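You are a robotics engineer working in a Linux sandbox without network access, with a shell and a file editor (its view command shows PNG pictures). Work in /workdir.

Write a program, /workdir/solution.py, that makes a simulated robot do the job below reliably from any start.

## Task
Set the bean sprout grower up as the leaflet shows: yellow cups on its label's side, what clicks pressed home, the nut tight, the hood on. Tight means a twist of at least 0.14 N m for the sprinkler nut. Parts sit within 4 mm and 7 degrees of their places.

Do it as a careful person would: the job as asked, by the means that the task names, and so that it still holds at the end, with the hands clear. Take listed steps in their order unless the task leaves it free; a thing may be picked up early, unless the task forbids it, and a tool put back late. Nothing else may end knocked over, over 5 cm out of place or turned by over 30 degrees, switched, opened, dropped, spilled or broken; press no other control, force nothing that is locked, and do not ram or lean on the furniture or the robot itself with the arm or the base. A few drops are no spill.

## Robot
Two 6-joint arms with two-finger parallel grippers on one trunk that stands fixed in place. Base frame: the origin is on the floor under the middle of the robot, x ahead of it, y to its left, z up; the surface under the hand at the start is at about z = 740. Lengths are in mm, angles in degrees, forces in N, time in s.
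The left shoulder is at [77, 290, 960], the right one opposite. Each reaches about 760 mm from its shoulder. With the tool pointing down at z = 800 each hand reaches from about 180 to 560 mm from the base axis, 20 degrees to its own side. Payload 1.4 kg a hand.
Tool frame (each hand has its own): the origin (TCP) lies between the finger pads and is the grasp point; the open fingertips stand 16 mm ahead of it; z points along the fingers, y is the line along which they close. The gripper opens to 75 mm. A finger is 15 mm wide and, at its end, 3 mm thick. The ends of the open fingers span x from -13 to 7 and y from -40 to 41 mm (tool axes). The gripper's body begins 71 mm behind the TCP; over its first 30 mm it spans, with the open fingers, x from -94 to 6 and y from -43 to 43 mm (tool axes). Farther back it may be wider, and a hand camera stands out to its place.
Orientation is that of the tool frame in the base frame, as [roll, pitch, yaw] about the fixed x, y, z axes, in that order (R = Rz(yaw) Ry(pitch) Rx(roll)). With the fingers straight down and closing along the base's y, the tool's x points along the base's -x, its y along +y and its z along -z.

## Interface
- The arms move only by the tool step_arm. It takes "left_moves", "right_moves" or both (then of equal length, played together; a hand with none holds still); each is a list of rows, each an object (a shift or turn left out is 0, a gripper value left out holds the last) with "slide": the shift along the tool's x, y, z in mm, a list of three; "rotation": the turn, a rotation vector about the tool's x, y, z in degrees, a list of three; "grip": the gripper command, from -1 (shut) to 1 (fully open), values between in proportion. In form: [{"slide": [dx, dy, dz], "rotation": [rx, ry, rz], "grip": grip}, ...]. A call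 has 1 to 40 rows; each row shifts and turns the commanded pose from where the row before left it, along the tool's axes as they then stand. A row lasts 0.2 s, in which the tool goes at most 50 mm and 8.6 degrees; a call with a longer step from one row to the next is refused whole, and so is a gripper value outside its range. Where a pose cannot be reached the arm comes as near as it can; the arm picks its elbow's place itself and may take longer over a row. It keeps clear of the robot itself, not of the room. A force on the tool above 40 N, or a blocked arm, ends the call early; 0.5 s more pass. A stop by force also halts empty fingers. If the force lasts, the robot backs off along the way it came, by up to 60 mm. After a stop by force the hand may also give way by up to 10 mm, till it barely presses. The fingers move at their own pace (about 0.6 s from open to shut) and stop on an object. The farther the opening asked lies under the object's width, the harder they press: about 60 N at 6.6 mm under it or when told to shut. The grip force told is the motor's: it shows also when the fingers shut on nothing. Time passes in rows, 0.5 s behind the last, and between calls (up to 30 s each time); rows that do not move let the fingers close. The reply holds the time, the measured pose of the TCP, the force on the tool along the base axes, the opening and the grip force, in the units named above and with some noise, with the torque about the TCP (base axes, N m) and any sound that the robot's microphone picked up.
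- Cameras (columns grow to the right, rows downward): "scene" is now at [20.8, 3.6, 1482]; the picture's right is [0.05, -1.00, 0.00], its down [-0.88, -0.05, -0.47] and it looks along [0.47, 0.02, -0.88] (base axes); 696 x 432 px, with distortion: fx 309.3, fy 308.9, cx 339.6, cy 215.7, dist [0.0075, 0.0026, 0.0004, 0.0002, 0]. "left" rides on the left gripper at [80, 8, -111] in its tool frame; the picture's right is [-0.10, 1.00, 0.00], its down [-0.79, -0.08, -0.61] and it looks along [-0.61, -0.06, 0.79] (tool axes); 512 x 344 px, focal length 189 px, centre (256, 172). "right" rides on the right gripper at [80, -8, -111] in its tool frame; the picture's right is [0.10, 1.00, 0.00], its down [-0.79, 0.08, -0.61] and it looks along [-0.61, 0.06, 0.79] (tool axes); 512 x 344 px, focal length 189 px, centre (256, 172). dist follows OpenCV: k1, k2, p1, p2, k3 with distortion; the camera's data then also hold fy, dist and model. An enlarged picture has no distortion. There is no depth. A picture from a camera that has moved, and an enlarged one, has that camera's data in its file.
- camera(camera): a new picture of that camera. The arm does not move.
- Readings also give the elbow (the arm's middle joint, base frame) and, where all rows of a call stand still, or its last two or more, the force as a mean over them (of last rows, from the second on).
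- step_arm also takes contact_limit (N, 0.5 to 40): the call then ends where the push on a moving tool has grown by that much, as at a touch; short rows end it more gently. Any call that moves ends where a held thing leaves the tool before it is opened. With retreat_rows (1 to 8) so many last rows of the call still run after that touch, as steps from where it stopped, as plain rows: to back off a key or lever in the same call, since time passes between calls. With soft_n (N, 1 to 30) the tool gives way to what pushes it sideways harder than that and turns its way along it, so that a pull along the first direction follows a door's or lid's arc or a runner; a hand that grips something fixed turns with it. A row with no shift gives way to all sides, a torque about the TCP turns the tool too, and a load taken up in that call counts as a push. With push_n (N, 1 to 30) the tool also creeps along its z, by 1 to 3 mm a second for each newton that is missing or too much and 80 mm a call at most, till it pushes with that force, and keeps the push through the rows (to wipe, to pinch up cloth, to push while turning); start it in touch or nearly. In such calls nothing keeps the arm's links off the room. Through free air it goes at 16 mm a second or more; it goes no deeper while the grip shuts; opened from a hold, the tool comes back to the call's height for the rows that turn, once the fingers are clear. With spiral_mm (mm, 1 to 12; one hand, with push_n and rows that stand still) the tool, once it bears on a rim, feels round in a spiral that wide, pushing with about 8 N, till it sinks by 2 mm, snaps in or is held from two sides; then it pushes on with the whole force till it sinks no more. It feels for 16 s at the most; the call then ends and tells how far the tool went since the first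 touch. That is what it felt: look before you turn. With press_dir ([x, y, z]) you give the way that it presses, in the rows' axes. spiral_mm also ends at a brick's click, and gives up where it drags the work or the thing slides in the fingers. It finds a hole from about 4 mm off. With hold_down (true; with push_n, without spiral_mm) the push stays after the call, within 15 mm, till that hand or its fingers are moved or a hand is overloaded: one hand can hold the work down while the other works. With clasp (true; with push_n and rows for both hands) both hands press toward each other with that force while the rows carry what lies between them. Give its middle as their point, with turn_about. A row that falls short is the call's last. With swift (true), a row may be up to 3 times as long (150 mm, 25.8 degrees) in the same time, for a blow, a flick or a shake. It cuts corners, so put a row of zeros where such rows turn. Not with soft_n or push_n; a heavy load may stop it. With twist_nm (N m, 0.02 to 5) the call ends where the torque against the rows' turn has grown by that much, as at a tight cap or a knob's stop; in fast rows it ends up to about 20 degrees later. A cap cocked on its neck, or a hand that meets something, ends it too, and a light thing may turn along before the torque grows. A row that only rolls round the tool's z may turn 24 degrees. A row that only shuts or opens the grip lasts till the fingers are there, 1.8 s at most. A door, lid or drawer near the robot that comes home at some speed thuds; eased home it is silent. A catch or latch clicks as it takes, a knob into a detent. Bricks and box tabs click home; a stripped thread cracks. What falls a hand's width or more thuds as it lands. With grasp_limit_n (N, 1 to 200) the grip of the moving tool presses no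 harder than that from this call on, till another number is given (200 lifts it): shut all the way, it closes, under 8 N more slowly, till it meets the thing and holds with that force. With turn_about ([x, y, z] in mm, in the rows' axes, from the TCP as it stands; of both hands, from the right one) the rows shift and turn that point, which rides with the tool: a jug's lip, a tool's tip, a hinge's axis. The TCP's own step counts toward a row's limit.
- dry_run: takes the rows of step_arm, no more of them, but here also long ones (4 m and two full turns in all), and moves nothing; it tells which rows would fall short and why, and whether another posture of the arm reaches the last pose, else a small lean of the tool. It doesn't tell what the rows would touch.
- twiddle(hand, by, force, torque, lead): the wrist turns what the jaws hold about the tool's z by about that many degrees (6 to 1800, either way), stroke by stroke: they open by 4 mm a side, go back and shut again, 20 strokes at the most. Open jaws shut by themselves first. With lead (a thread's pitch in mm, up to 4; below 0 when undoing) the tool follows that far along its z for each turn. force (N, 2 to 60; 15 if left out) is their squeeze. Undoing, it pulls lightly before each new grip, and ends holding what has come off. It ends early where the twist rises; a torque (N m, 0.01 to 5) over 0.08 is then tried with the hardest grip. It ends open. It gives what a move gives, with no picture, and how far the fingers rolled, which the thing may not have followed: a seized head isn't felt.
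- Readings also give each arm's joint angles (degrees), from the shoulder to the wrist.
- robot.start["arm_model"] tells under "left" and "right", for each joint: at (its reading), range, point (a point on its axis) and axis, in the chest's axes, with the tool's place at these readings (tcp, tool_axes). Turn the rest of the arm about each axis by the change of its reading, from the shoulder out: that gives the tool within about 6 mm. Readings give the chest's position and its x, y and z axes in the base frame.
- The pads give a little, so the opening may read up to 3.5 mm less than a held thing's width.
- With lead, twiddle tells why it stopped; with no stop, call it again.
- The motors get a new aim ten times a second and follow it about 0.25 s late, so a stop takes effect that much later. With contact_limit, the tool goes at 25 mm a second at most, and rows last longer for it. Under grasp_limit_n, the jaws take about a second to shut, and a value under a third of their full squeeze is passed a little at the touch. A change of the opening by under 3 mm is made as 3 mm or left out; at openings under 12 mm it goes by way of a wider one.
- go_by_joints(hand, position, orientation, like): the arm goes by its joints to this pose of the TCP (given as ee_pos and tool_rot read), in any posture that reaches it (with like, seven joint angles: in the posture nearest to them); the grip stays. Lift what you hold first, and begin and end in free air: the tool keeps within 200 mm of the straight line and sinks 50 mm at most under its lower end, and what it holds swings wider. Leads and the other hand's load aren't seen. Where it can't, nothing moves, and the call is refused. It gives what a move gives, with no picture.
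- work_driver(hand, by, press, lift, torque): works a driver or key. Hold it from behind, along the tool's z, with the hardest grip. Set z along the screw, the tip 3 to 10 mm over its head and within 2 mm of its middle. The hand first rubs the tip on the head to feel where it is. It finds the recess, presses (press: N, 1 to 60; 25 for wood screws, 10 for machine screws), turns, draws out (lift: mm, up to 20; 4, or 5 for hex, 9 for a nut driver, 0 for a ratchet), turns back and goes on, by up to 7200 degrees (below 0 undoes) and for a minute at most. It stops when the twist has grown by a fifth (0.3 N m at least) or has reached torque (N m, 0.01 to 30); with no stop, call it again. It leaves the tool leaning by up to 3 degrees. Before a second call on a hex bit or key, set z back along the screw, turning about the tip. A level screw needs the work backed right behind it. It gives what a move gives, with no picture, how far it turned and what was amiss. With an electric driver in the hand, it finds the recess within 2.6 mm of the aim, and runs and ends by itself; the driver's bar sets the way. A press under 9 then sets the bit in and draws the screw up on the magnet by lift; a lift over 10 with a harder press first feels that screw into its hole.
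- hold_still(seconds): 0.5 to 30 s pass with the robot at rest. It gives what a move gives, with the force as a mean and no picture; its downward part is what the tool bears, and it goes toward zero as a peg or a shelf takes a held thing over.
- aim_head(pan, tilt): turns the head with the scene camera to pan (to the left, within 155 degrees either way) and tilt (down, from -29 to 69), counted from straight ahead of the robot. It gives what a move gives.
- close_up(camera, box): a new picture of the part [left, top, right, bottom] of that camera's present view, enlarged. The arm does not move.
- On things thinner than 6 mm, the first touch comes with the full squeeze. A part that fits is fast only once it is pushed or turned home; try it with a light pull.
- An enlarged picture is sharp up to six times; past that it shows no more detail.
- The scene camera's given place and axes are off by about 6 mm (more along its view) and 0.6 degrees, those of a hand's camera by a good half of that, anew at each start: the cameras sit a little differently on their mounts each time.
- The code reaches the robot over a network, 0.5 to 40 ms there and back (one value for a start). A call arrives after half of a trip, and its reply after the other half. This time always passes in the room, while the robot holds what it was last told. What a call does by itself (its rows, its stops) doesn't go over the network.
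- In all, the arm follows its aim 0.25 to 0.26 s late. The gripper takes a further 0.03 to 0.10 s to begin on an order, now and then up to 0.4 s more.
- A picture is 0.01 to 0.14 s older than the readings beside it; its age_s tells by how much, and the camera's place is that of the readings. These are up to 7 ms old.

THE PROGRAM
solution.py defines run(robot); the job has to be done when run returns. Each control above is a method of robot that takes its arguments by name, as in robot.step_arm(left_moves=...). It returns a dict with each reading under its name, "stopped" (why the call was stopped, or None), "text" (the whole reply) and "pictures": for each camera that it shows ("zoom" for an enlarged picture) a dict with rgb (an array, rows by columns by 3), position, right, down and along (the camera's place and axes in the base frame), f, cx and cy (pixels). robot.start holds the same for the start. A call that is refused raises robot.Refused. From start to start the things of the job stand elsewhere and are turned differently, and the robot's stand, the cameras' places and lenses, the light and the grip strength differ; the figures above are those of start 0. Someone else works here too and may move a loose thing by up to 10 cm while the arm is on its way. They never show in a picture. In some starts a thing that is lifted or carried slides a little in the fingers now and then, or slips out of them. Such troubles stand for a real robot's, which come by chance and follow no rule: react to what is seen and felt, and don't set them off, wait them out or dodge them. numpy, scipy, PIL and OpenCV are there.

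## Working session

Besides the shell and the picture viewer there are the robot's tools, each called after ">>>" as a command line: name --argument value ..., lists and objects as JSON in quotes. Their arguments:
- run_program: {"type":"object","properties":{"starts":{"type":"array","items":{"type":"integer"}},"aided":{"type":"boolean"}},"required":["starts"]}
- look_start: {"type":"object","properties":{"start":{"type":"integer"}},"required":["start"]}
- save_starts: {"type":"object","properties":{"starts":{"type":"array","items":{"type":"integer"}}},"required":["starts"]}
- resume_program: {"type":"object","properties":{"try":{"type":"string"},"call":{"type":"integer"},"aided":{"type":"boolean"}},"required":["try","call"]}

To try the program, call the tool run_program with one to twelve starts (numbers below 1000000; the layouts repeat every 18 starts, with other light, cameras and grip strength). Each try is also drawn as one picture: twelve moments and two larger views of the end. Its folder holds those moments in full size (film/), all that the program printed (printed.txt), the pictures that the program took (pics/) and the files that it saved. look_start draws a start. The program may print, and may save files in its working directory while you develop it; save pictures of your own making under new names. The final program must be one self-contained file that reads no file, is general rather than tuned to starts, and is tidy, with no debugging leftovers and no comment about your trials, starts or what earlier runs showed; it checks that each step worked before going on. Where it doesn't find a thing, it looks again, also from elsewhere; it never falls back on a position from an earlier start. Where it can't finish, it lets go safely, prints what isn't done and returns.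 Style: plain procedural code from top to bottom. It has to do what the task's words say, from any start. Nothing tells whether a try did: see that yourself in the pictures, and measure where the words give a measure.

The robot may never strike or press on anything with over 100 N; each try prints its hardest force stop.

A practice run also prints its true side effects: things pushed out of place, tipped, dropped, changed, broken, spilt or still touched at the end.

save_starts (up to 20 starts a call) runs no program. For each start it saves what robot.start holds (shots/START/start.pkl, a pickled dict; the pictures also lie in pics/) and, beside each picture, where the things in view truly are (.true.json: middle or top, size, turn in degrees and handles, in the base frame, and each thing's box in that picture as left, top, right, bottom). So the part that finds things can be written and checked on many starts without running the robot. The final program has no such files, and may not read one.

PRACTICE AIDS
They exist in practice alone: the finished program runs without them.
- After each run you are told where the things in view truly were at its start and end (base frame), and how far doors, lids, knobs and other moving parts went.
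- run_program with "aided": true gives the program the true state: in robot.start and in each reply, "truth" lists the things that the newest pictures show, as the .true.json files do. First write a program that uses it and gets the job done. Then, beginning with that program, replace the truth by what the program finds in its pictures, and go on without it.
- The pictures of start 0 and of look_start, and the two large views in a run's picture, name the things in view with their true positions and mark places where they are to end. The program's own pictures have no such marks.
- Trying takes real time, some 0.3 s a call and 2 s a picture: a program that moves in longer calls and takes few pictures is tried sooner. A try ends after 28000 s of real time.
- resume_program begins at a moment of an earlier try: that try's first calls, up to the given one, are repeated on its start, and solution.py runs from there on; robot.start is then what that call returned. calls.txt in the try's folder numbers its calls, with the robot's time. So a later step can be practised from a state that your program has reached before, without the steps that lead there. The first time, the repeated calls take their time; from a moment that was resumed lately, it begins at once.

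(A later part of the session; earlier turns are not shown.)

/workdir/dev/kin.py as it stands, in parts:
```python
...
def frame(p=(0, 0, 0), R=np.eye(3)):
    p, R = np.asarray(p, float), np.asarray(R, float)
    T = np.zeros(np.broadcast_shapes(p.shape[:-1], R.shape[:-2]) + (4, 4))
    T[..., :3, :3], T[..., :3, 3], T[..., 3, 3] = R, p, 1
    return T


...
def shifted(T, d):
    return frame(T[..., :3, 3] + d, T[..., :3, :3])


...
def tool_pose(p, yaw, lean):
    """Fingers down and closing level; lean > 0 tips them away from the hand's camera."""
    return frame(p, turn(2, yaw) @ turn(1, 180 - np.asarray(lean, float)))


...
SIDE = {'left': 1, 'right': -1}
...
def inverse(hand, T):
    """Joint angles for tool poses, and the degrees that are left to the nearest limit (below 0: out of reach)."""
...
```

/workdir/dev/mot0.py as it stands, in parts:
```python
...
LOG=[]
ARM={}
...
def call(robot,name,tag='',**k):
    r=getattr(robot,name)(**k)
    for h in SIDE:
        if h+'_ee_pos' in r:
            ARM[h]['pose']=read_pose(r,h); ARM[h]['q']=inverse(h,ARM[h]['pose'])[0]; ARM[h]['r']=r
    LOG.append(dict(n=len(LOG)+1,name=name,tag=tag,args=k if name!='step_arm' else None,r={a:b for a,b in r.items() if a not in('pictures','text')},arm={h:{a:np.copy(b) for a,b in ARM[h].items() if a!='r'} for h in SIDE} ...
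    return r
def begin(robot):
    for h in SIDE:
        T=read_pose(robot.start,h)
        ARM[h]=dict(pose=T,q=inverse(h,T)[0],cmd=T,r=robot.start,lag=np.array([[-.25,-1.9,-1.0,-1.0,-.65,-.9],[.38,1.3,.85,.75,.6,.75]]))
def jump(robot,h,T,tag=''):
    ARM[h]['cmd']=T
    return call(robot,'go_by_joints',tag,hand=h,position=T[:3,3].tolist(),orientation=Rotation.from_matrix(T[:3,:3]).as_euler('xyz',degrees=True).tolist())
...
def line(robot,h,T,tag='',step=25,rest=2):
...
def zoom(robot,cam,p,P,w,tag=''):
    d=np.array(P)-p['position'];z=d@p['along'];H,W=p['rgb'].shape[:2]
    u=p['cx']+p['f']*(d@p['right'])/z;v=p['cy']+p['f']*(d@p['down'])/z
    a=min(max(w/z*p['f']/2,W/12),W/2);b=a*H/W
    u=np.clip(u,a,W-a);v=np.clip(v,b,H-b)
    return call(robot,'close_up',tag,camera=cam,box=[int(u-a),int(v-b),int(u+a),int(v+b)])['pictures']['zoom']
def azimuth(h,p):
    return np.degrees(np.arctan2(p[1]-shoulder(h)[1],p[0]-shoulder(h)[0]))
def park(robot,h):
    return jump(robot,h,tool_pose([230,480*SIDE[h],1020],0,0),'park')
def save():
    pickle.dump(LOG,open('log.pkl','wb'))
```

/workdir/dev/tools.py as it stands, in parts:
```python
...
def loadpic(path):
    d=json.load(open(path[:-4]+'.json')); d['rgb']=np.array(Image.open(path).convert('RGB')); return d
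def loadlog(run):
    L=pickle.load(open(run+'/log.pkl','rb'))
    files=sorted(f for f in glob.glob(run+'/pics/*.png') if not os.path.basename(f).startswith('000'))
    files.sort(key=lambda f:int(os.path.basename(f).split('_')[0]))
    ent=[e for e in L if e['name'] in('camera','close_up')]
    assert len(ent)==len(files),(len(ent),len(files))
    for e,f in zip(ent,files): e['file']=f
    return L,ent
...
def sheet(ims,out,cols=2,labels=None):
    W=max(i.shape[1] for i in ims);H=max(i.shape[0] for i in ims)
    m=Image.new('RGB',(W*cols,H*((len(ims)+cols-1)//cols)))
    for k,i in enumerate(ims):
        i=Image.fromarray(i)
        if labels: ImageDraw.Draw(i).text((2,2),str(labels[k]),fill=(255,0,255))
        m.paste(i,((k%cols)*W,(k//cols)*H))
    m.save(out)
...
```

View /workdir/pics/a.png

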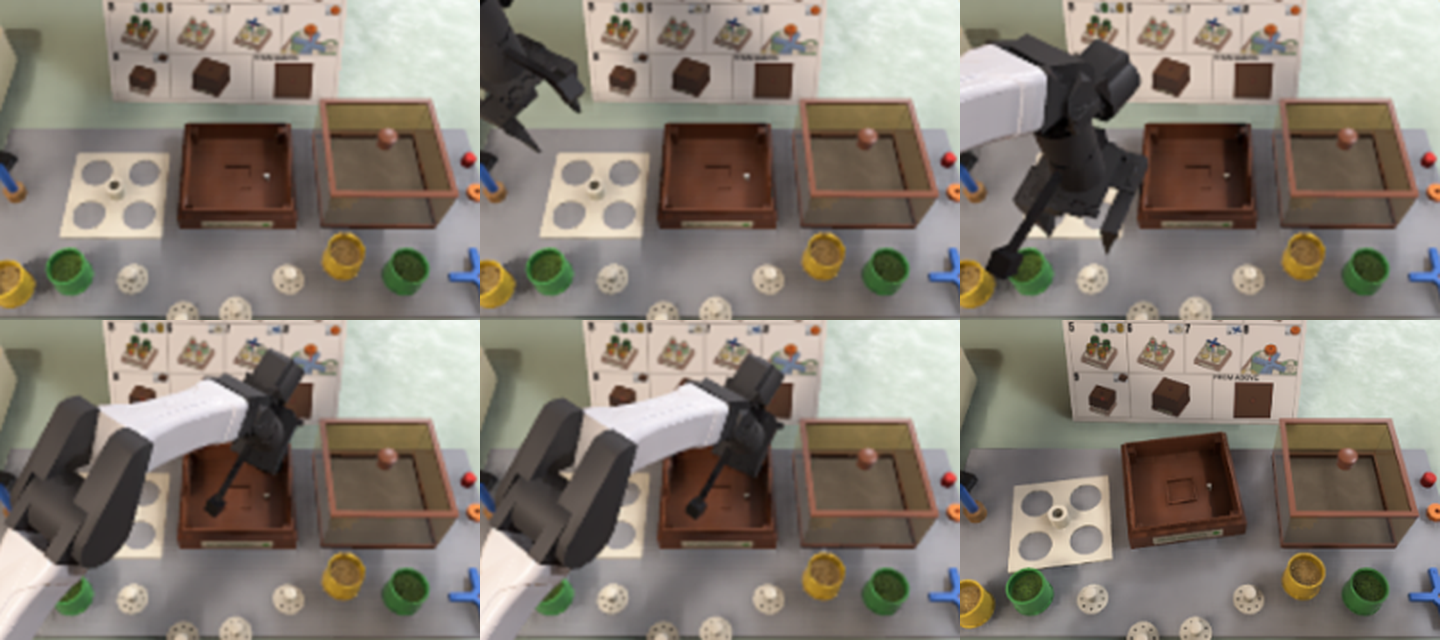

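```bash
cd /workdir
cat > dev/e4.py <<'EOF'
CAM={h:frame([80,8*s,-111],Rotation.from_matrix([[-.0975*s,-.787,-.6092],[.9952,-.077*s,-.0597*s],[0,-.6122,.7907]]).as_matrix()) for h,s in SIDE.items()}
def hzoom(robot,h,P,w,tag):
    C=ARM[h]['pose']@CAM[h]
    zoom(robot,h,dict(position=C[:3,3],right=C[:3,0],down=C[:3,1],along=C[:3,2],f=189.3,cx=256,cy=172,rgb=np.zeros((344,512))),P,w,tag)
    LOG[-1]['hand']=h;LOG[-1]['P']=P
def run(robot):
    begin(robot)
    for h in SIDE: park(robot,h)
    call(robot,'aim_head',pan=0,tilt=56)
    r=call(robot,'camera','scene',camera='scene');sp=r['pictures']['scene']
    th={}
    for t in r['truth']: th.setdefault(t['name'],[]).append(np.array(t['centre']))
    tank=th['riser pipe'][0]+[30,-362,-28]
    for y in (290,-290): zoom(robot,'scene',sp,[420,y,750],960,'tile')
    for n,Ps in th.items():
        for P in Ps:
            if 'board' in n or 'tank' in n or 'shorts' in n: continue
            zoom(robot,'scene',sp,P,330 if 'hood' in n else 100,n);LOG[-1]['P']=P
    zoom(robot,'scene',sp,tank,330,'stank');LOG[-1]['P']=tank
    for h in SIDE:
        call(robot,'close_up','fing',camera=h,box=[170,125,342,240])
        for k,(back,z,dyaw) in enumerate(((20,890,0),(0,830,10*SIDE[h]))):
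            P=tank+[-back,0,0]
            for lean in range(15,50,3):
                T=tool_pose([P[0],P[1],z],azimuth(h,P)+dyaw,lean)
                if min(inverse(h,T)[1],inverse(h,shifted(T,[-10,0,900-z]))[1])>10: break
            if k==0: jump(robot,h,shifted(T,[-60,0,80]));T0=T
            if k==1 and lean>36: continue
            line(robot,h,T,'fine',rest=6)
            hzoom(robot,h,tank+[0,0,-5],300,'tank');hzoom(robot,h,tank+[0,-20,-15],130,'tank2');hzoom(robot,h,tank+[70,-70*SIDE[h],10],110,'tank3')
        line(robot,h,T0,'up');line(robot,h,shifted(T0,[-60,0,80]),'up')
        park(robot,h)
    save()
EOF
cat dev/kin.py dev/mot0.py dev/e4.py > solution.py
```

```text
(no output)
```

>>> run_program --starts '[0,2,3,4,6,7,9,14,15,16,17]' --aided true

```text
start 0: the program ran to its end; ended at 29 s after 48 calls; force stops 0; side effects: none; picture: runs/007_start0/film.png
truly, at the start (base frame, mm): cup deck middle [451.0, 197.0, 764.0], turned -90.0 degrees; soybean cup middle [287.0, 322.0, 776.0], turned -100.0 degrees; bean weight middle [305.0, 155.0, 764.0], turned -90.0 degrees; soybean cup middle [329.0, -155.0, 776.0], turned 39.0 degrees; bean weight middle [243.0, 77.0, 763.0], turned -180.0 degrees; mung bean cup middle [306.0, -241.0, 776.0], turned -90.0 degrees; bean weight middle [255.0, 2.0, 764.0], turned 113.0 degrees; mung bean cup middle [305.0, 240.0, 776.0], turned -90.0 degrees; bean weight middle [305.0, -76.0, 764.0], turned -90.0 degrees; sprinkler cross middle [305.0, -355.0, 762.0], turned -90.0 degrees; smoked hood middle [480.0, -222.0, 813.0], turned -90.0 degrees; drain cap middle [515.0, -393.0, 759.0], turned -2.0 degrees; water pump middle [505.0, 402.0, 764.0], turned 162.0 degrees; riser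 pipe middle [450.0, 362.0, 802.0], turned -90.0 degrees; sprinkler nut middle [450.0, -389.0, 756.0], turned 2.0 degrees; grey sprouter board middle [420.0, 0.0, 754.0], turned -90.0 degrees
truly, at the end (base frame, mm): cup deck middle [451.0, 197.0, 764.0], turned -90.0 degrees; soybean cup middle [287.0, 322.0, 776.0], turned -100.0 degrees; bean weight middle [305.0, 155.0, 764.0], turned -90.0 degrees; soybean cup middle [329.0, -155.0, 776.0], turned 39.0 degrees; bean weight middle [243.0, 77.0, 763.0], turned -180.0 degrees; mung bean cup middle [306.0, -241.0, 776.0], turned -90.0 degrees; bean weight middle [255.0, 2.0, 764.0], turned 113.0 degrees; mung bean cup middle [305.0, 240.0, 776.0], turned -90.0 degrees; bean weight middle [305.0, -76.0, 764.0], turned -90.0 degrees; sprinkler cross middle [305.0, -355.0, 762.0], turned -90.0 degrees; smoked hood middle [480.0, -222.0, 813.0], turned -90.0 degrees; drain cap middle [515.0, -393.0, 759.0], turned -2.0 degrees; water pump middle [505.0, 402.0, 764.0], turned 162.0 degrees; riser pipe middle [450.0, 362.0, 802.0], turned -90.0 degrees; sprinkler nut middle [450.0, -389.0, 756.0], turned 2.0 degrees

start 2: the program ran to its end; ended at 30 s after 48 calls; force stops 0; side effects: none; picture: runs/007_start2/film.png
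truly, at the start (base frame, mm): cup deck middle [430.0, 275.0, 764.0], turned -90.0 degrees; soybean cup middle [248.0, 512.0, 767.0], turned 109.0 degrees; bean weight middle [190.0, 109.0, 762.0], turned -10.0 degrees; soybean cup middle [290.0, -107.0, 776.0], turned -90.0 degrees; bean weight middle [207.0, -115.0, 764.0], turned 30.0 degrees; mung bean cup middle [255.0, -200.0, 776.0], turned -90.0 degrees; bean weight middle [206.0, 38.0, 764.0], turned -160.0 degrees; mung bean cup middle [255.0, 238.0, 776.0], turned 104.0 degrees; bean weight middle [255.0, -26.0, 764.0], turned -90.0 degrees; sprinkler cross middle [255.0, -305.0, 762.0], turned -90.0 degrees; smoked hood middle [430.0, -172.0, 813.0], turned -90.0 degrees; drain cap middle [378.0, -436.0, 751.0], turned 41.0 degrees; water pump middle [276.0, 320.0, 764.0], turned -8.0 degrees; riser pipe middle [400.0, 412.0, 802.0], turned -90.0 degrees; sprinkler nut middle [447.0, -303.0, 756.0], turned 75.0 degrees; grey sprouter board middle [370.0, 50.0, 754.0], turned -90.0 degrees
truly, at the end (base frame, mm): cup deck middle [430.0, 275.0, 764.0], turned -90.0 degrees; soybean cup middle [248.0, 512.0, 767.0], turned 109.0 degrees; bean weight middle [190.0, 109.0, 762.0], turned -10.0 degrees; soybean cup middle [290.0, -107.0, 776.0], turned -90.0 degrees; bean weight middle [207.0, -115.0, 764.0], turned 30.0 degrees; mung bean cup middle [255.0, -200.0, 776.0], turned -90.0 degrees; bean weight middle [206.0, 38.0, 764.0], turned -160.0 degrees; mung bean cup middle [255.0, 238.0, 776.0], turned 104.0 degrees; bean weight middle [255.0, -26.0, 764.0], turned -90.0 degrees; sprinkler cross middle [255.0, -305.0, 762.0], turned -90.0 degrees; smoked hood middle [430.0, -172.0, 813.0],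 turned -90.0 degrees; drain cap middle [378.0, -436.0, 751.0], turned 41.0 degrees; water pump middle [276.0, 320.0, 764.0], turned -8.0 degrees; riser pipe middle [400.0, 412.0, 802.0], turned -90.0 degrees; sprinkler nut middle [447.0, -303.0, 756.0], turned 75.0 degrees; blue shorts middle [570.0, 591.0, 777.0], its own corners (two of the hem, then the upper outer ends) [[559.0, 546.0, 745.0], [689.0, 555.0, 745.0], [688.0, 659.0, 750.0], [540.0, 685.0, 746.0]], the middle of its top edge [645.0, 612.0, 745.0], 18% lying open

start 3: the program ran to its end; ended at 28 s after 48 calls; force stops 0; side effects: none; picture: runs/007_start3/film.png
truly, at the start (base frame, mm): cup deck middle [430.0, 225.0, 764.0], turned -90.0 degrees; soybean cup middle [302.0, 496.0, 767.0], turned 22.0 degrees; bean weight middle [211.0, 149.0, 764.0], turned 101.0 degrees; soybean cup middle [255.0, -160.0, 776.0], turned -90.0 degrees; bean weight middle [255.0, 78.0, 764.0], turned -90.0 degrees; mung bean cup middle [255.0, -250.0, 776.0], turned -90.0 degrees; bean weight middle [255.0, 1.0, 764.0], turned -90.0 degrees; mung bean cup middle [336.0, 402.0, 776.0], turned -180.0 degrees; bean weight middle [191.0, -84.0, 762.0], turned -148.0 degrees; sprinkler cross middle [255.0, -355.0, 762.0], turned -90.0 degrees; smoked hood middle [430.0, -222.0, 813.0], turned -90.0 degrees; drain cap middle [487.0, -431.0, 751.0], turned 179.0 degrees; water pump middle [510.0, 381.0, 764.0], turned -134.0 degrees; riser pipe middle [400.0, 362.0, 802.0], turned -90.0 degrees; sprinkler nut middle [335.0, -420.0, 751.0], turned 1.0 degrees; sprouter tank middle [430.0, 0.0, 774.0], turned -90.0 degrees
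truly, at the end (base frame, mm): cup deck middle [430.0, 225.0, 764.0], turned -90.0 degrees; soybean cup middle [302.0, 496.0, 767.0], turned 22.0 degrees; bean weight middle [211.0, 149.0, 764.0], turned 101.0 degrees; soybean cup middle [255.0, -160.0, 776.0], turned -90.0 degrees; bean weight middle [255.0, 78.0, 764.0], turned -90.0 degrees; mung bean cup middle [255.0, -250.0, 776.0], turned -90.0 degrees; bean weight middle [255.0, 1.0, 764.0], turned -90.0 degrees; mung bean cup middle [336.0, 402.0, 776.0], turned -180.0 degrees; bean weight middle [191.0, -84.0, 762.0], turned -148.0 degrees; sprinkler cross middle [255.0, -355.0, 762.0], turned -90.0 degrees; smoked hood middle [430.0, -222.0, 813.0], turned -90.0 degrees; drain cap middle [487.0, -431.0, 751.0], turned 179.0 degrees; water pump middle [510.0, 381.0, 764.0], turned -134.0 degrees; riser pipe middle [400.0, 362.0, 802.0], turned -90.0 degrees; sprinkler nut middle [335.0, -420.0, 751.0], turned 1.0 degrees; blue shorts middle [570.0, 541.0, 777.0], its own corners (two of the hem, then the upper outer ends) [[559.0, 496.0, 745.0], [689.0, 505.0, 745.0], [688.0, 609.0, 750.0], [540.0, 635.0, 746.0]], the middle of its top edge [645.0, 562.0, 745.0], 18% lying open

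start 4: the program ran to its end; ended at 29 s after 48 calls; force stops 0; side effects: none; picture: runs/007_start4/film.png
truly, at the start (base frame, mm): cup deck middle [430.0, 325.0, 764.0], turned -90.0 degrees; soybean cup middle [268.0, 502.0, 776.0], turned -43.0 degrees; bean weight middle [201.0, 245.0, 764.0], turned -75.0 degrees; soybean cup middle [255.0, -60.0, 776.0], turned -90.0 degrees; bean weight middle [227.0, 176.0, 764.0], turned -111.0 degrees; mung bean cup middle [290.0, -145.0, 776.0], turned 174.0 degrees; bean weight middle [255.0, 101.0, 764.0], turned -90.0 degrees; mung bean cup middle [255.0, 340.0, 776.0], turned -90.0 degrees; bean weight middle [288.0, 25.0, 764.0], turned -4.0 degrees; sprinkler cross middle [255.0, -255.0, 762.0], turned -90.0 degrees; smoked hood middle [430.0, -122.0, 813.0], turned -90.0 degrees; drain cap middle [441.0, -296.0, 759.0], turned 102.0 degrees; water pump middle [575.0, 385.0, 755.0], turned 75.0 degrees; riser pipe middle [400.0, 462.0, 802.0], turned -90.0 degrees; sprinkler nut middle [509.0, -304.0, 756.0], turned 88.0 degrees; grey sprouter board middle [370.0, 100.0, 754.0], turned -90.0 degrees
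truly, at the end (base frame, mm): cup deck middle [430.0, 325.0, 764.0], turned -90.0 degrees; soybean cup middle [268.0, 502.0, 776.0], turned -43.0 degrees; bean weight middle [201.0, 245.0, 764.0], turned -75.0 degrees; soybean cup middle [255.0, -60.0, 776.0], turned -90.0 degrees; bean weight middle [227.0, 176.0, 764.0], turned -111.0 degrees; mung bean cup middle [290.0, -145.0, 776.0], turned 174.0 degrees; bean weight middle [255.0, 101.0, 764.0], turned -90.0 degrees; mung bean cup middle [255.0, 340.0, 776.0], turned -90.0 degrees; bean weight middle [288.0, 25.0, 764.0], turned -4.0 degrees; sprinkler cross middle [255.0, -255.0, 762.0], turned -90.0 degrees; smoked hood middle [430.0, -122.0, 813.0], turned -90.0 degrees; drain cap middle [441.0, -296.0, 759.0], turned 102.0 degrees; water pump middle [575.0, 385.0, 755.0], turned 75.0 degrees; riser pipe middle [400.0, 462.0, 802.0], turned -90.0 degrees; sprinkler nut middle [509.0, -304.0, 756.0], turned 88.0 degrees; blue shorts middle [569.0, 642.0, 777.0], its own corners (two of the hem, then the upper outer ends) [[559.0, 596.0, 745.0], [689.0, 605.0, 745.0], [687.0, 710.0, 750.0], [539.0, 735.0, 746.0]], the middle of its top edge [645.0, 662.0, 745.0], 18% lying open

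start 6: the program ran to its end; ended at 28 s after 48 calls; force stops 0; side effects: none; picture: runs/007_start6/film.png
truly, at the start (base frame, mm): cup deck middle [552.0, 195.0, 764.0], turned -95.0 degrees; soybean cup middle [432.0, 363.0, 776.0], turned 115.0 degrees; bean weight middle [375.0, 152.0, 764.0], turned 31.0 degrees; soybean cup middle [405.0, -160.0, 776.0], turned -90.0 degrees; bean weight middle [379.0, 74.0, 764.0], turned -141.0 degrees; mung bean cup middle [405.0, -250.0, 776.0], turned -90.0 degrees; bean weight middle [405.0, 1.0, 764.0], turned -90.0 degrees; mung bean cup middle [405.0, 240.0, 776.0], turned -90.0 degrees; bean weight middle [404.0, -90.0, 764.0], turned -168.0 degrees; sprinkler cross middle [405.0, -355.0, 762.0], turned -90.0 degrees; smoked hood middle [580.0, -222.0, 813.0], turned -90.0 degrees; drain cap middle [662.0, -402.0, 759.0], turned -57.0 degrees; water pump middle [661.0, 387.0, 764.0], turned -128.0 degrees; riser pipe middle [550.0, 362.0, 802.0], turned -90.0 degrees; sprinkler nut middle [561.0, -405.0, 756.0], turned -29.0 degrees
truly, at the end (base frame, mm): cup deck middle [552.0, 195.0, 764.0], turned -95.0 degrees; soybean cup middle [432.0, 363.0, 776.0], turned 115.0 degrees; bean weight middle [375.0, 152.0, 764.0], turned 31.0 degrees; soybean cup middle [405.0, -160.0, 776.0], turned -90.0 degrees; bean weight middle [379.0, 74.0, 764.0], turned -141.0 degrees; mung bean cup middle [405.0, -250.0, 776.0], turned -90.0 degrees; bean weight middle [405.0, 1.0, 764.0], turned -90.0 degrees; mung bean cup middle [405.0, 240.0, 776.0], turned -90.0 degrees; bean weight middle [404.0, -90.0, 764.0], turned -168.0 degrees; sprinkler cross middle [405.0, -355.0, 762.0],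 turned -90.0 degrees; smoked hood middle [580.0, -222.0, 813.0], turned -90.0 degrees; drain cap middle [662.0, -402.0, 759.0], turned -57.0 degrees; water pump middle [661.0, 387.0, 764.0], turned -128.0 degrees; riser pipe middle [550.0, 362.0, 802.0], turned -90.0 degrees; sprinkler nut middle [561.0, -405.0, 756.0], turned -29.0 degrees

start 7: the program ran to its end; ended at 28 s after 48 calls; force stops 0; side effects: none; picture: runs/007_start7/film.png
truly, at the start (base frame, mm): cup deck middle [480.0, 175.0, 764.0], turned -90.0 degrees; soybean cup middle [296.0, 243.0, 776.0], turned 80.0 degrees; bean weight middle [240.0, 122.0, 762.0], turned 55.0 degrees; soybean cup middle [305.0, -210.0, 776.0], turned -90.0 degrees; bean weight middle [336.0, 20.0, 764.0], turned 14.0 degrees; mung bean cup middle [305.0, -300.0, 776.0], turned -90.0 degrees; bean weight middle [243.0, 0.0, 763.0], turned -75.0 degrees; mung bean cup middle [332.0, 436.0, 767.0], turned -14.0 degrees; bean weight middle [277.0, -124.0, 764.0], turned -130.0 degrees; sprinkler cross middle [305.0, -405.0, 762.0], turned -90.0 degrees; smoked hood middle [480.0, -272.0, 813.0], turned -90.0 degrees; drain cap middle [569.0, -413.0, 759.0], turned -156.0 degrees; water pump middle [451.0, 429.0, 755.0], turned -15.0 degrees; riser pipe middle [450.0, 312.0, 802.0], turned -90.0 degrees; sprinkler nut middle [513.0, -470.0, 751.0], turned 120.0 degrees; grey sprouter board middle [420.0, -50.0, 754.0], turned -90.0 degrees
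truly, at the end (base frame, mm): cup deck middle [480.0, 175.0, 764.0], turned -90.0 degrees; soybean cup middle [296.0, 243.0, 776.0], turned 80.0 degrees; bean weight middle [240.0, 122.0, 762.0], turned 55.0 degrees; soybean cup middle [305.0, -210.0, 776.0], turned -90.0 degrees; bean weight middle [336.0, 20.0, 764.0], turned 14.0 degrees; mung bean cup middle [305.0, -300.0, 776.0], turned -90.0 degrees; bean weight middle [243.0, 0.0, 763.0], turned -75.0 degrees; mung bean cup middle [332.0, 436.0, 767.0], turned -14.0 degrees; bean weight middle [277.0, -124.0, 764.0], turned -130.0 degrees; sprinkler cross middle [305.0, -405.0, 762.0], turned -90.0 degrees; smoked hood middle [480.0, -272.0, 813.0], turned -90.0 degrees; drain cap middle [569.0, -413.0, 759.0], turned -156.0 degrees; water pump middle [451.0, 429.0, 755.0], turned -15.0 degrees; riser pipe middle [450.0, 312.0, 802.0], turned -90.0 degrees; sprinkler nut middle [513.0, -470.0, 751.0], turned 120.0 degrees

start 9: the program ran to its end; ended at 28 s after 48 calls; force stops 0; side effects: none; picture: runs/007_start9/film.png
truly, at the start (base frame, mm): cup deck middle [430.0, 125.0, 764.0], turned -90.0 degrees; soybean cup middle [304.0, 370.0, 767.0], turned -95.0 degrees; bean weight middle [306.0, 67.0, 764.0], turned 12.0 degrees; soybean cup middle [255.0, -260.0, 776.0], turned -90.0 degrees; bean weight middle [288.0, -15.0, 764.0], turned -141.0 degrees; mung bean cup middle [255.0, -350.0, 776.0], turned -90.0 degrees; bean weight middle [255.0, -99.0, 764.0], turned -90.0 degrees; mung bean cup middle [255.0, 140.0, 776.0], turned -90.0 degrees; bean weight middle [255.0, -176.0, 764.0], turned -90.0 degrees; sprinkler cross middle [255.0, -455.0, 762.0],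 turned -90.0 degrees; smoked hood middle [430.0, -322.0, 813.0], turned -90.0 degrees; drain cap middle [454.0, -535.0, 751.0], turned -13.0 degrees; water pump middle [467.0, 272.0, 764.0], turned 46.0 degrees; riser pipe middle [400.0, 262.0, 802.0], turned -90.0 degrees; sprinkler nut middle [386.0, -521.0, 750.0], turned 130.0 degrees; grey sprouter board middle [370.0, -100.0, 754.0], turned -90.0 degrees
truly, at the end (base frame, mm): cup deck middle [430.0, 125.0, 764.0], turned -90.0 degrees; soybean cup middle [304.0, 370.0, 767.0], turned -95.0 degrees; bean weight middle [306.0, 67.0, 764.0], turned 12.0 degrees; soybean cup middle [255.0, -260.0, 776.0], turned -90.0 degrees; bean weight middle [288.0, -15.0, 764.0], turned -141.0 degrees; mung bean cup middle [255.0, -350.0, 776.0], turned -90.0 degrees; bean weight middle [255.0, -99.0, 764.0], turned -90.0 degrees; mung bean cup middle [255.0, 140.0, 776.0], turned -90.0 degrees; bean weight middle [255.0, -176.0, 764.0], turned -90.0 degrees; sprinkler cross middle [255.0, -455.0, 762.0], turned -90.0 degrees; smoked hood middle [430.0, -322.0, 813.0], turned -90.0 degrees; drain cap middle [454.0, -535.0, 751.0], turned -13.0 degrees; water pump middle [467.0, 272.0, 764.0], turned 46.0 degrees; riser pipe middle [400.0, 262.0, 802.0], turned -90.0 degrees; sprinkler nut middle [386.0, -521.0, 750.0], turned 130.0 degrees; blue shorts middle [570.0, 441.0, 777.0], its own corners (two of the hem, then the upper outer ends) [[559.0, 396.0, 745.0], [689.0, 405.0, 745.0], [688.0, 509.0, 750.0], [539.0, 535.0, 746.0]], the middle of its top edge [645.0, 462.0, 745.0], 18% lying open

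start 14: the program ran to its end; ended at 28 s after 48 calls; force stops 0; side effects: none; picture: runs/007_start14/film.png
truly, at the start (base frame, mm): cup deck middle [480.0, 175.0, 764.0], turned -90.0 degrees; soybean cup middle [373.0, 439.0, 767.0], turned -174.0 degrees; bean weight middle [344.0, 113.0, 764.0], turned -41.0 degrees; soybean cup middle [305.0, -210.0, 776.0], turned -90.0 degrees; bean weight middle [348.0, 37.0, 764.0], turned -11.0 degrees; mung bean cup middle [305.0, -300.0, 776.0], turned -90.0 degrees; bean weight middle [279.0, -37.0, 764.0], turned 128.0 degrees; mung bean cup middle [305.0, 190.0, 776.0], turned -90.0 degrees; bean weight middle [277.0, -126.0, 764.0], turned -27.0 degrees; sprinkler cross middle [305.0, -405.0, 762.0], turned -90.0 degrees; smoked hood middle [480.0, -272.0, 813.0], turned -90.0 degrees; drain cap middle [502.0, -438.0, 759.0], turned 109.0 degrees; water pump middle [603.0, 321.0, 761.0], turned -22.0 degrees; riser pipe middle [450.0, 312.0, 802.0], turned -90.0 degrees; sprinkler nut middle [556.0, -458.0, 756.0], turned 45.0 degrees; grey sprouter board middle [420.0, -50.0, 754.0], turned -90.0 degrees
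truly, at the end (base frame, mm): cup deck middle [480.0, 175.0, 764.0], turned -90.0 degrees; soybean cup middle [373.0, 439.0, 767.0], turned -174.0 degrees; bean weight middle [344.0, 113.0, 764.0], turned -41.0 degrees; soybean cup middle [305.0, -210.0, 776.0], turned -90.0 degrees; bean weight middle [348.0, 37.0, 764.0], turned -11.0 degrees; mung bean cup middle [305.0, -300.0, 776.0], turned -90.0 degrees; bean weight middle [279.0, -37.0, 764.0], turned 128.0 degrees; mung bean cup middle [305.0, 190.0, 776.0], turned -90.0 degrees; bean weight middle [277.0, -126.0, 764.0], turned -27.0 degrees; sprinkler cross middle [305.0, -405.0, 762.0], turned -90.0 degrees; smoked hood middle [480.0, -272.0, 813.0], turned -90.0 degrees; drain cap middle [502.0, -438.0, 759.0], turned 109.0 degrees; water pump middle [603.0, 321.0, 761.0], turned -22.0 degrees; riser pipe middle [450.0, 312.0, 802.0], turned -90.0 degrees; sprinkler nut middle [556.0, -458.0, 756.0], turned 45.0 degrees

start 15: the program ran to its end; ended at 28 s after 48 calls; force stops 0; side effects: none; picture: runs/007_start15/film.png
truly, at the start (base frame, mm): cup deck middle [530.0, 175.0, 764.0], turned -90.0 degrees; soybean cup middle [348.0, 258.0, 776.0], turned 114.0 degrees; bean weight middle [328.0, 137.0, 764.0], turned 99.0 degrees; soybean cup middle [366.0, -183.0, 776.0], turned -93.0 degrees; bean weight middle [355.0, 28.0, 764.0], turned -90.0 degrees; mung bean cup middle [355.0, -300.0, 776.0], turned -90.0 degrees; bean weight middle [291.0, -51.0, 762.0], turned 157.0 degrees; mung bean cup middle [439.0, 318.0, 776.0], turned -3.0 degrees; bean weight middle [386.0, -51.0, 764.0], turned -45.0 degrees; sprinkler cross middle [355.0, -405.0, 762.0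], turned -90.0 degrees; smoked hood middle [530.0, -272.0, 813.0], turned -90.0 degrees; drain cap middle [502.0, -504.0, 750.0], turned 37.0 degrees; water pump middle [420.0, 411.0, 755.0], turned -95.0 degrees; riser pipe middle [500.0, 312.0, 802.0], turned -90.0 degrees; sprinkler nut middle [550.0, -470.0, 751.0], turned 61.0 degrees; grey sprouter board middle [470.0, -50.0, 754.0], turned -90.0 degrees
truly, at the end (base frame, mm): cup deck middle [530.0, 175.0, 764.0], turned -90.0 degrees; soybean cup middle [348.0, 258.0, 776.0], turned 114.0 degrees; bean weight middle [328.0, 137.0, 764.0], turned 99.0 degrees; soybean cup middle [366.0, -183.0, 776.0], turned -93.0 degrees; bean weight middle [355.0, 28.0, 764.0], turned -90.0 degrees; mung bean cup middle [355.0, -300.0, 776.0], turned -90.0 degrees; bean weight middle [291.0, -51.0, 762.0], turned 157.0 degrees; mung bean cup middle [439.0, 318.0, 776.0], turned -3.0 degrees; bean weight middle [386.0, -51.0, 764.0], turned -45.0 degrees; sprinkler cross middle [355.0, -405.0, 762.0], turned -90.0 degrees; smoked hood middle [530.0, -272.0, 813.0], turned -90.0 degrees; drain cap middle [502.0, -504.0, 750.0], turned 37.0 degrees; water pump middle [420.0, 411.0, 755.0], turned -95.0 degrees; riser pipe middle [500.0, 312.0, 802.0], turned -90.0 degrees; sprinkler nut middle [550.0, -470.0, 751.0], turned 61.0 degrees

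start 16: the program ran to its end; ended at 28 s after 48 calls; force stops 0; side effects: none; picture: runs/007_start16/film.png
truly, at the start (base frame, mm): cup deck middle [530.0, 275.0, 764.0], turned -90.0 degrees; soybean cup middle [428.0, 451.0, 776.0], turned 107.0 degrees; bean weight middle [292.0, 229.0, 762.0], turned 5.0 degrees; soybean cup middle [375.0, -108.0, 776.0], turned -118.0 degrees; bean weight middle [329.0, 147.0, 764.0], turned 135.0 degrees; mung bean cup middle [355.0, -200.0, 776.0], turned -90.0 degrees; bean weight middle [395.0, 60.0, 764.0], turned 100.0 degrees; mung bean cup middle [396.0, 346.0, 776.0], turned -118.0 degrees; bean weight middle [355.0, -26.0, 764.0], turned -90.0 degrees; sprinkler cross middle [355.0, -305.0, 762.0], turned -90.0 degrees; smoked hood middle [530.0, -172.0, 813.0], turned -90.0 degrees; drain cap middle [571.0, -322.0, 759.0], turned -36.0 degrees; water pump middle [745.0, 306.0, 755.0], turned -147.0 degrees; riser pipe middle [500.0, 412.0, 802.0], turned -90.0 degrees; sprinkler nut middle [524.0, -345.0, 756.0], turned -99.0 degrees; grey sprouter board middle [470.0, 50.0, 754.0], turned -90.0 degrees
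truly, at the end (base frame, mm): cup deck middle [530.0, 275.0, 764.0], turned -90.0 degrees; soybean cup middle [428.0, 451.0, 776.0], turned 107.0 degrees; bean weight middle [292.0, 229.0, 762.0], turned 5.0 degrees; soybean cup middle [375.0, -108.0, 776.0], turned -118.0 degrees; bean weight middle [329.0, 147.0, 764.0], turned 135.0 degrees; mung bean cup middle [355.0, -200.0, 776.0], turned -90.0 degrees; bean weight middle [395.0, 60.0, 764.0], turned 100.0 degrees; mung bean cup middle [396.0, 346.0, 776.0], turned -118.0 degrees; bean weight middle [355.0, -26.0, 764.0], turned -90.0 degrees; sprinkler cross middle [355.0, -305.0, 762.0], turned -90.0 degrees; smoked hood middle [530.0, -172.0, 813.0], turned -90.0 degrees; drain cap middle [571.0, -322.0, 759.0], turned -36.0 degrees; water pump middle [745.0, 306.0, 755.0], turned -147.0 degrees; riser pipe middle [500.0, 412.0, 802.0], turned -90.0 degrees; sprinkler nut middle [524.0, -345.0, 756.0], turned -99.0 degrees

start 17: the program ran to its end; ended at 29 s after 48 calls; force stops 0; side effects: none; picture: runs/007_start17/film.png
truly, at the start (base frame, mm): cup deck middle [530.0, 275.0, 764.0], turned -90.0 degrees; soybean cup middle [338.0, 365.0, 776.0], turned -67.0 degrees; bean weight middle [313.0, 271.0, 764.0], turned -62.0 degrees; soybean cup middle [355.0, -110.0, 776.0], turned -90.0 degrees; bean weight middle [355.0, 128.0, 764.0], turned -90.0 degrees; mung bean cup middle [355.0, -200.0, 776.0], turned -90.0 degrees; bean weight middle [304.0, 2.0, 764.0], turned 15.0 degrees; mung bean cup middle [442.0, 481.0, 772.0], turned 21.0 degrees; bean weight middle [371.0, -34.0, 764.0], turned -87.0 degrees; sprinkler cross middle [355.0, -305.0, 762.0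], turned -90.0 degrees; smoked hood middle [530.0, -172.0, 813.0], turned -90.0 degrees; drain cap middle [583.0, -313.0, 759.0], turned -94.0 degrees; water pump middle [737.0, 425.0, 755.0], turned -20.0 degrees; riser pipe middle [500.0, 412.0, 802.0], turned -90.0 degrees; sprinkler nut middle [590.0, -371.0, 751.0], turned -152.0 degrees; grey sprouter board middle [470.0, 50.0, 754.0], turned -90.0 degrees
truly, at the end (base frame, mm): cup deck middle [530.0, 275.0, 764.0], turned -90.0 degrees; soybean cup middle [338.0, 365.0, 776.0], turned -67.0 degrees; bean weight middle [313.0, 271.0, 764.0], turned -62.0 degrees; soybean cup middle [355.0, -110.0, 776.0], turned -90.0 degrees; bean weight middle [355.0, 128.0, 764.0], turned -90.0 degrees; mung bean cup middle [355.0, -200.0, 776.0], turned -90.0 degrees; bean weight middle [304.0, 2.0, 764.0], turned 15.0 degrees; mung bean cup middle [442.0, 481.0, 772.0], turned 21.0 degrees; bean weight middle [371.0, -34.0, 764.0], turned -87.0 degrees; sprinkler cross middle [355.0, -305.0, 762.0], turned -90.0 degrees; smoked hood middle [530.0, -172.0, 813.0], turned -90.0 degrees; drain cap middle [583.0, -313.0, 759.0], turned -94.0 degrees; water pump middle [737.0, 425.0, 755.0], turned -20.0 degrees; riser pipe middle [500.0, 412.0, 802.0], turned -90.0 degrees; sprinkler nut middle [590.0, -371.0, 751.0], turned -152.0 degrees
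```

```bash
cd /workdir; cat > dev/t.py <<'EOF'
for f in ('kin','vis','tools'): exec(open(f'dev/{f}.py').read())
ims=[];lab=[]
for s in (0,2,3,4,6,7,9,14,15,16,17):
    L,ent=loadlog(f'runs/007_start{s}')
    ims+=[cv2.resize(loadpic(e['file'])['rgb'],None,fx=.56,fy=.56,interpolation=cv2.INTER_AREA) for e in ent if e['tag']=='tile'];lab+=[s,s]
sheet(ims,'pics/a.png',4,lab)
EOF
python3 dev/t.py
```

```text
(no output)
```

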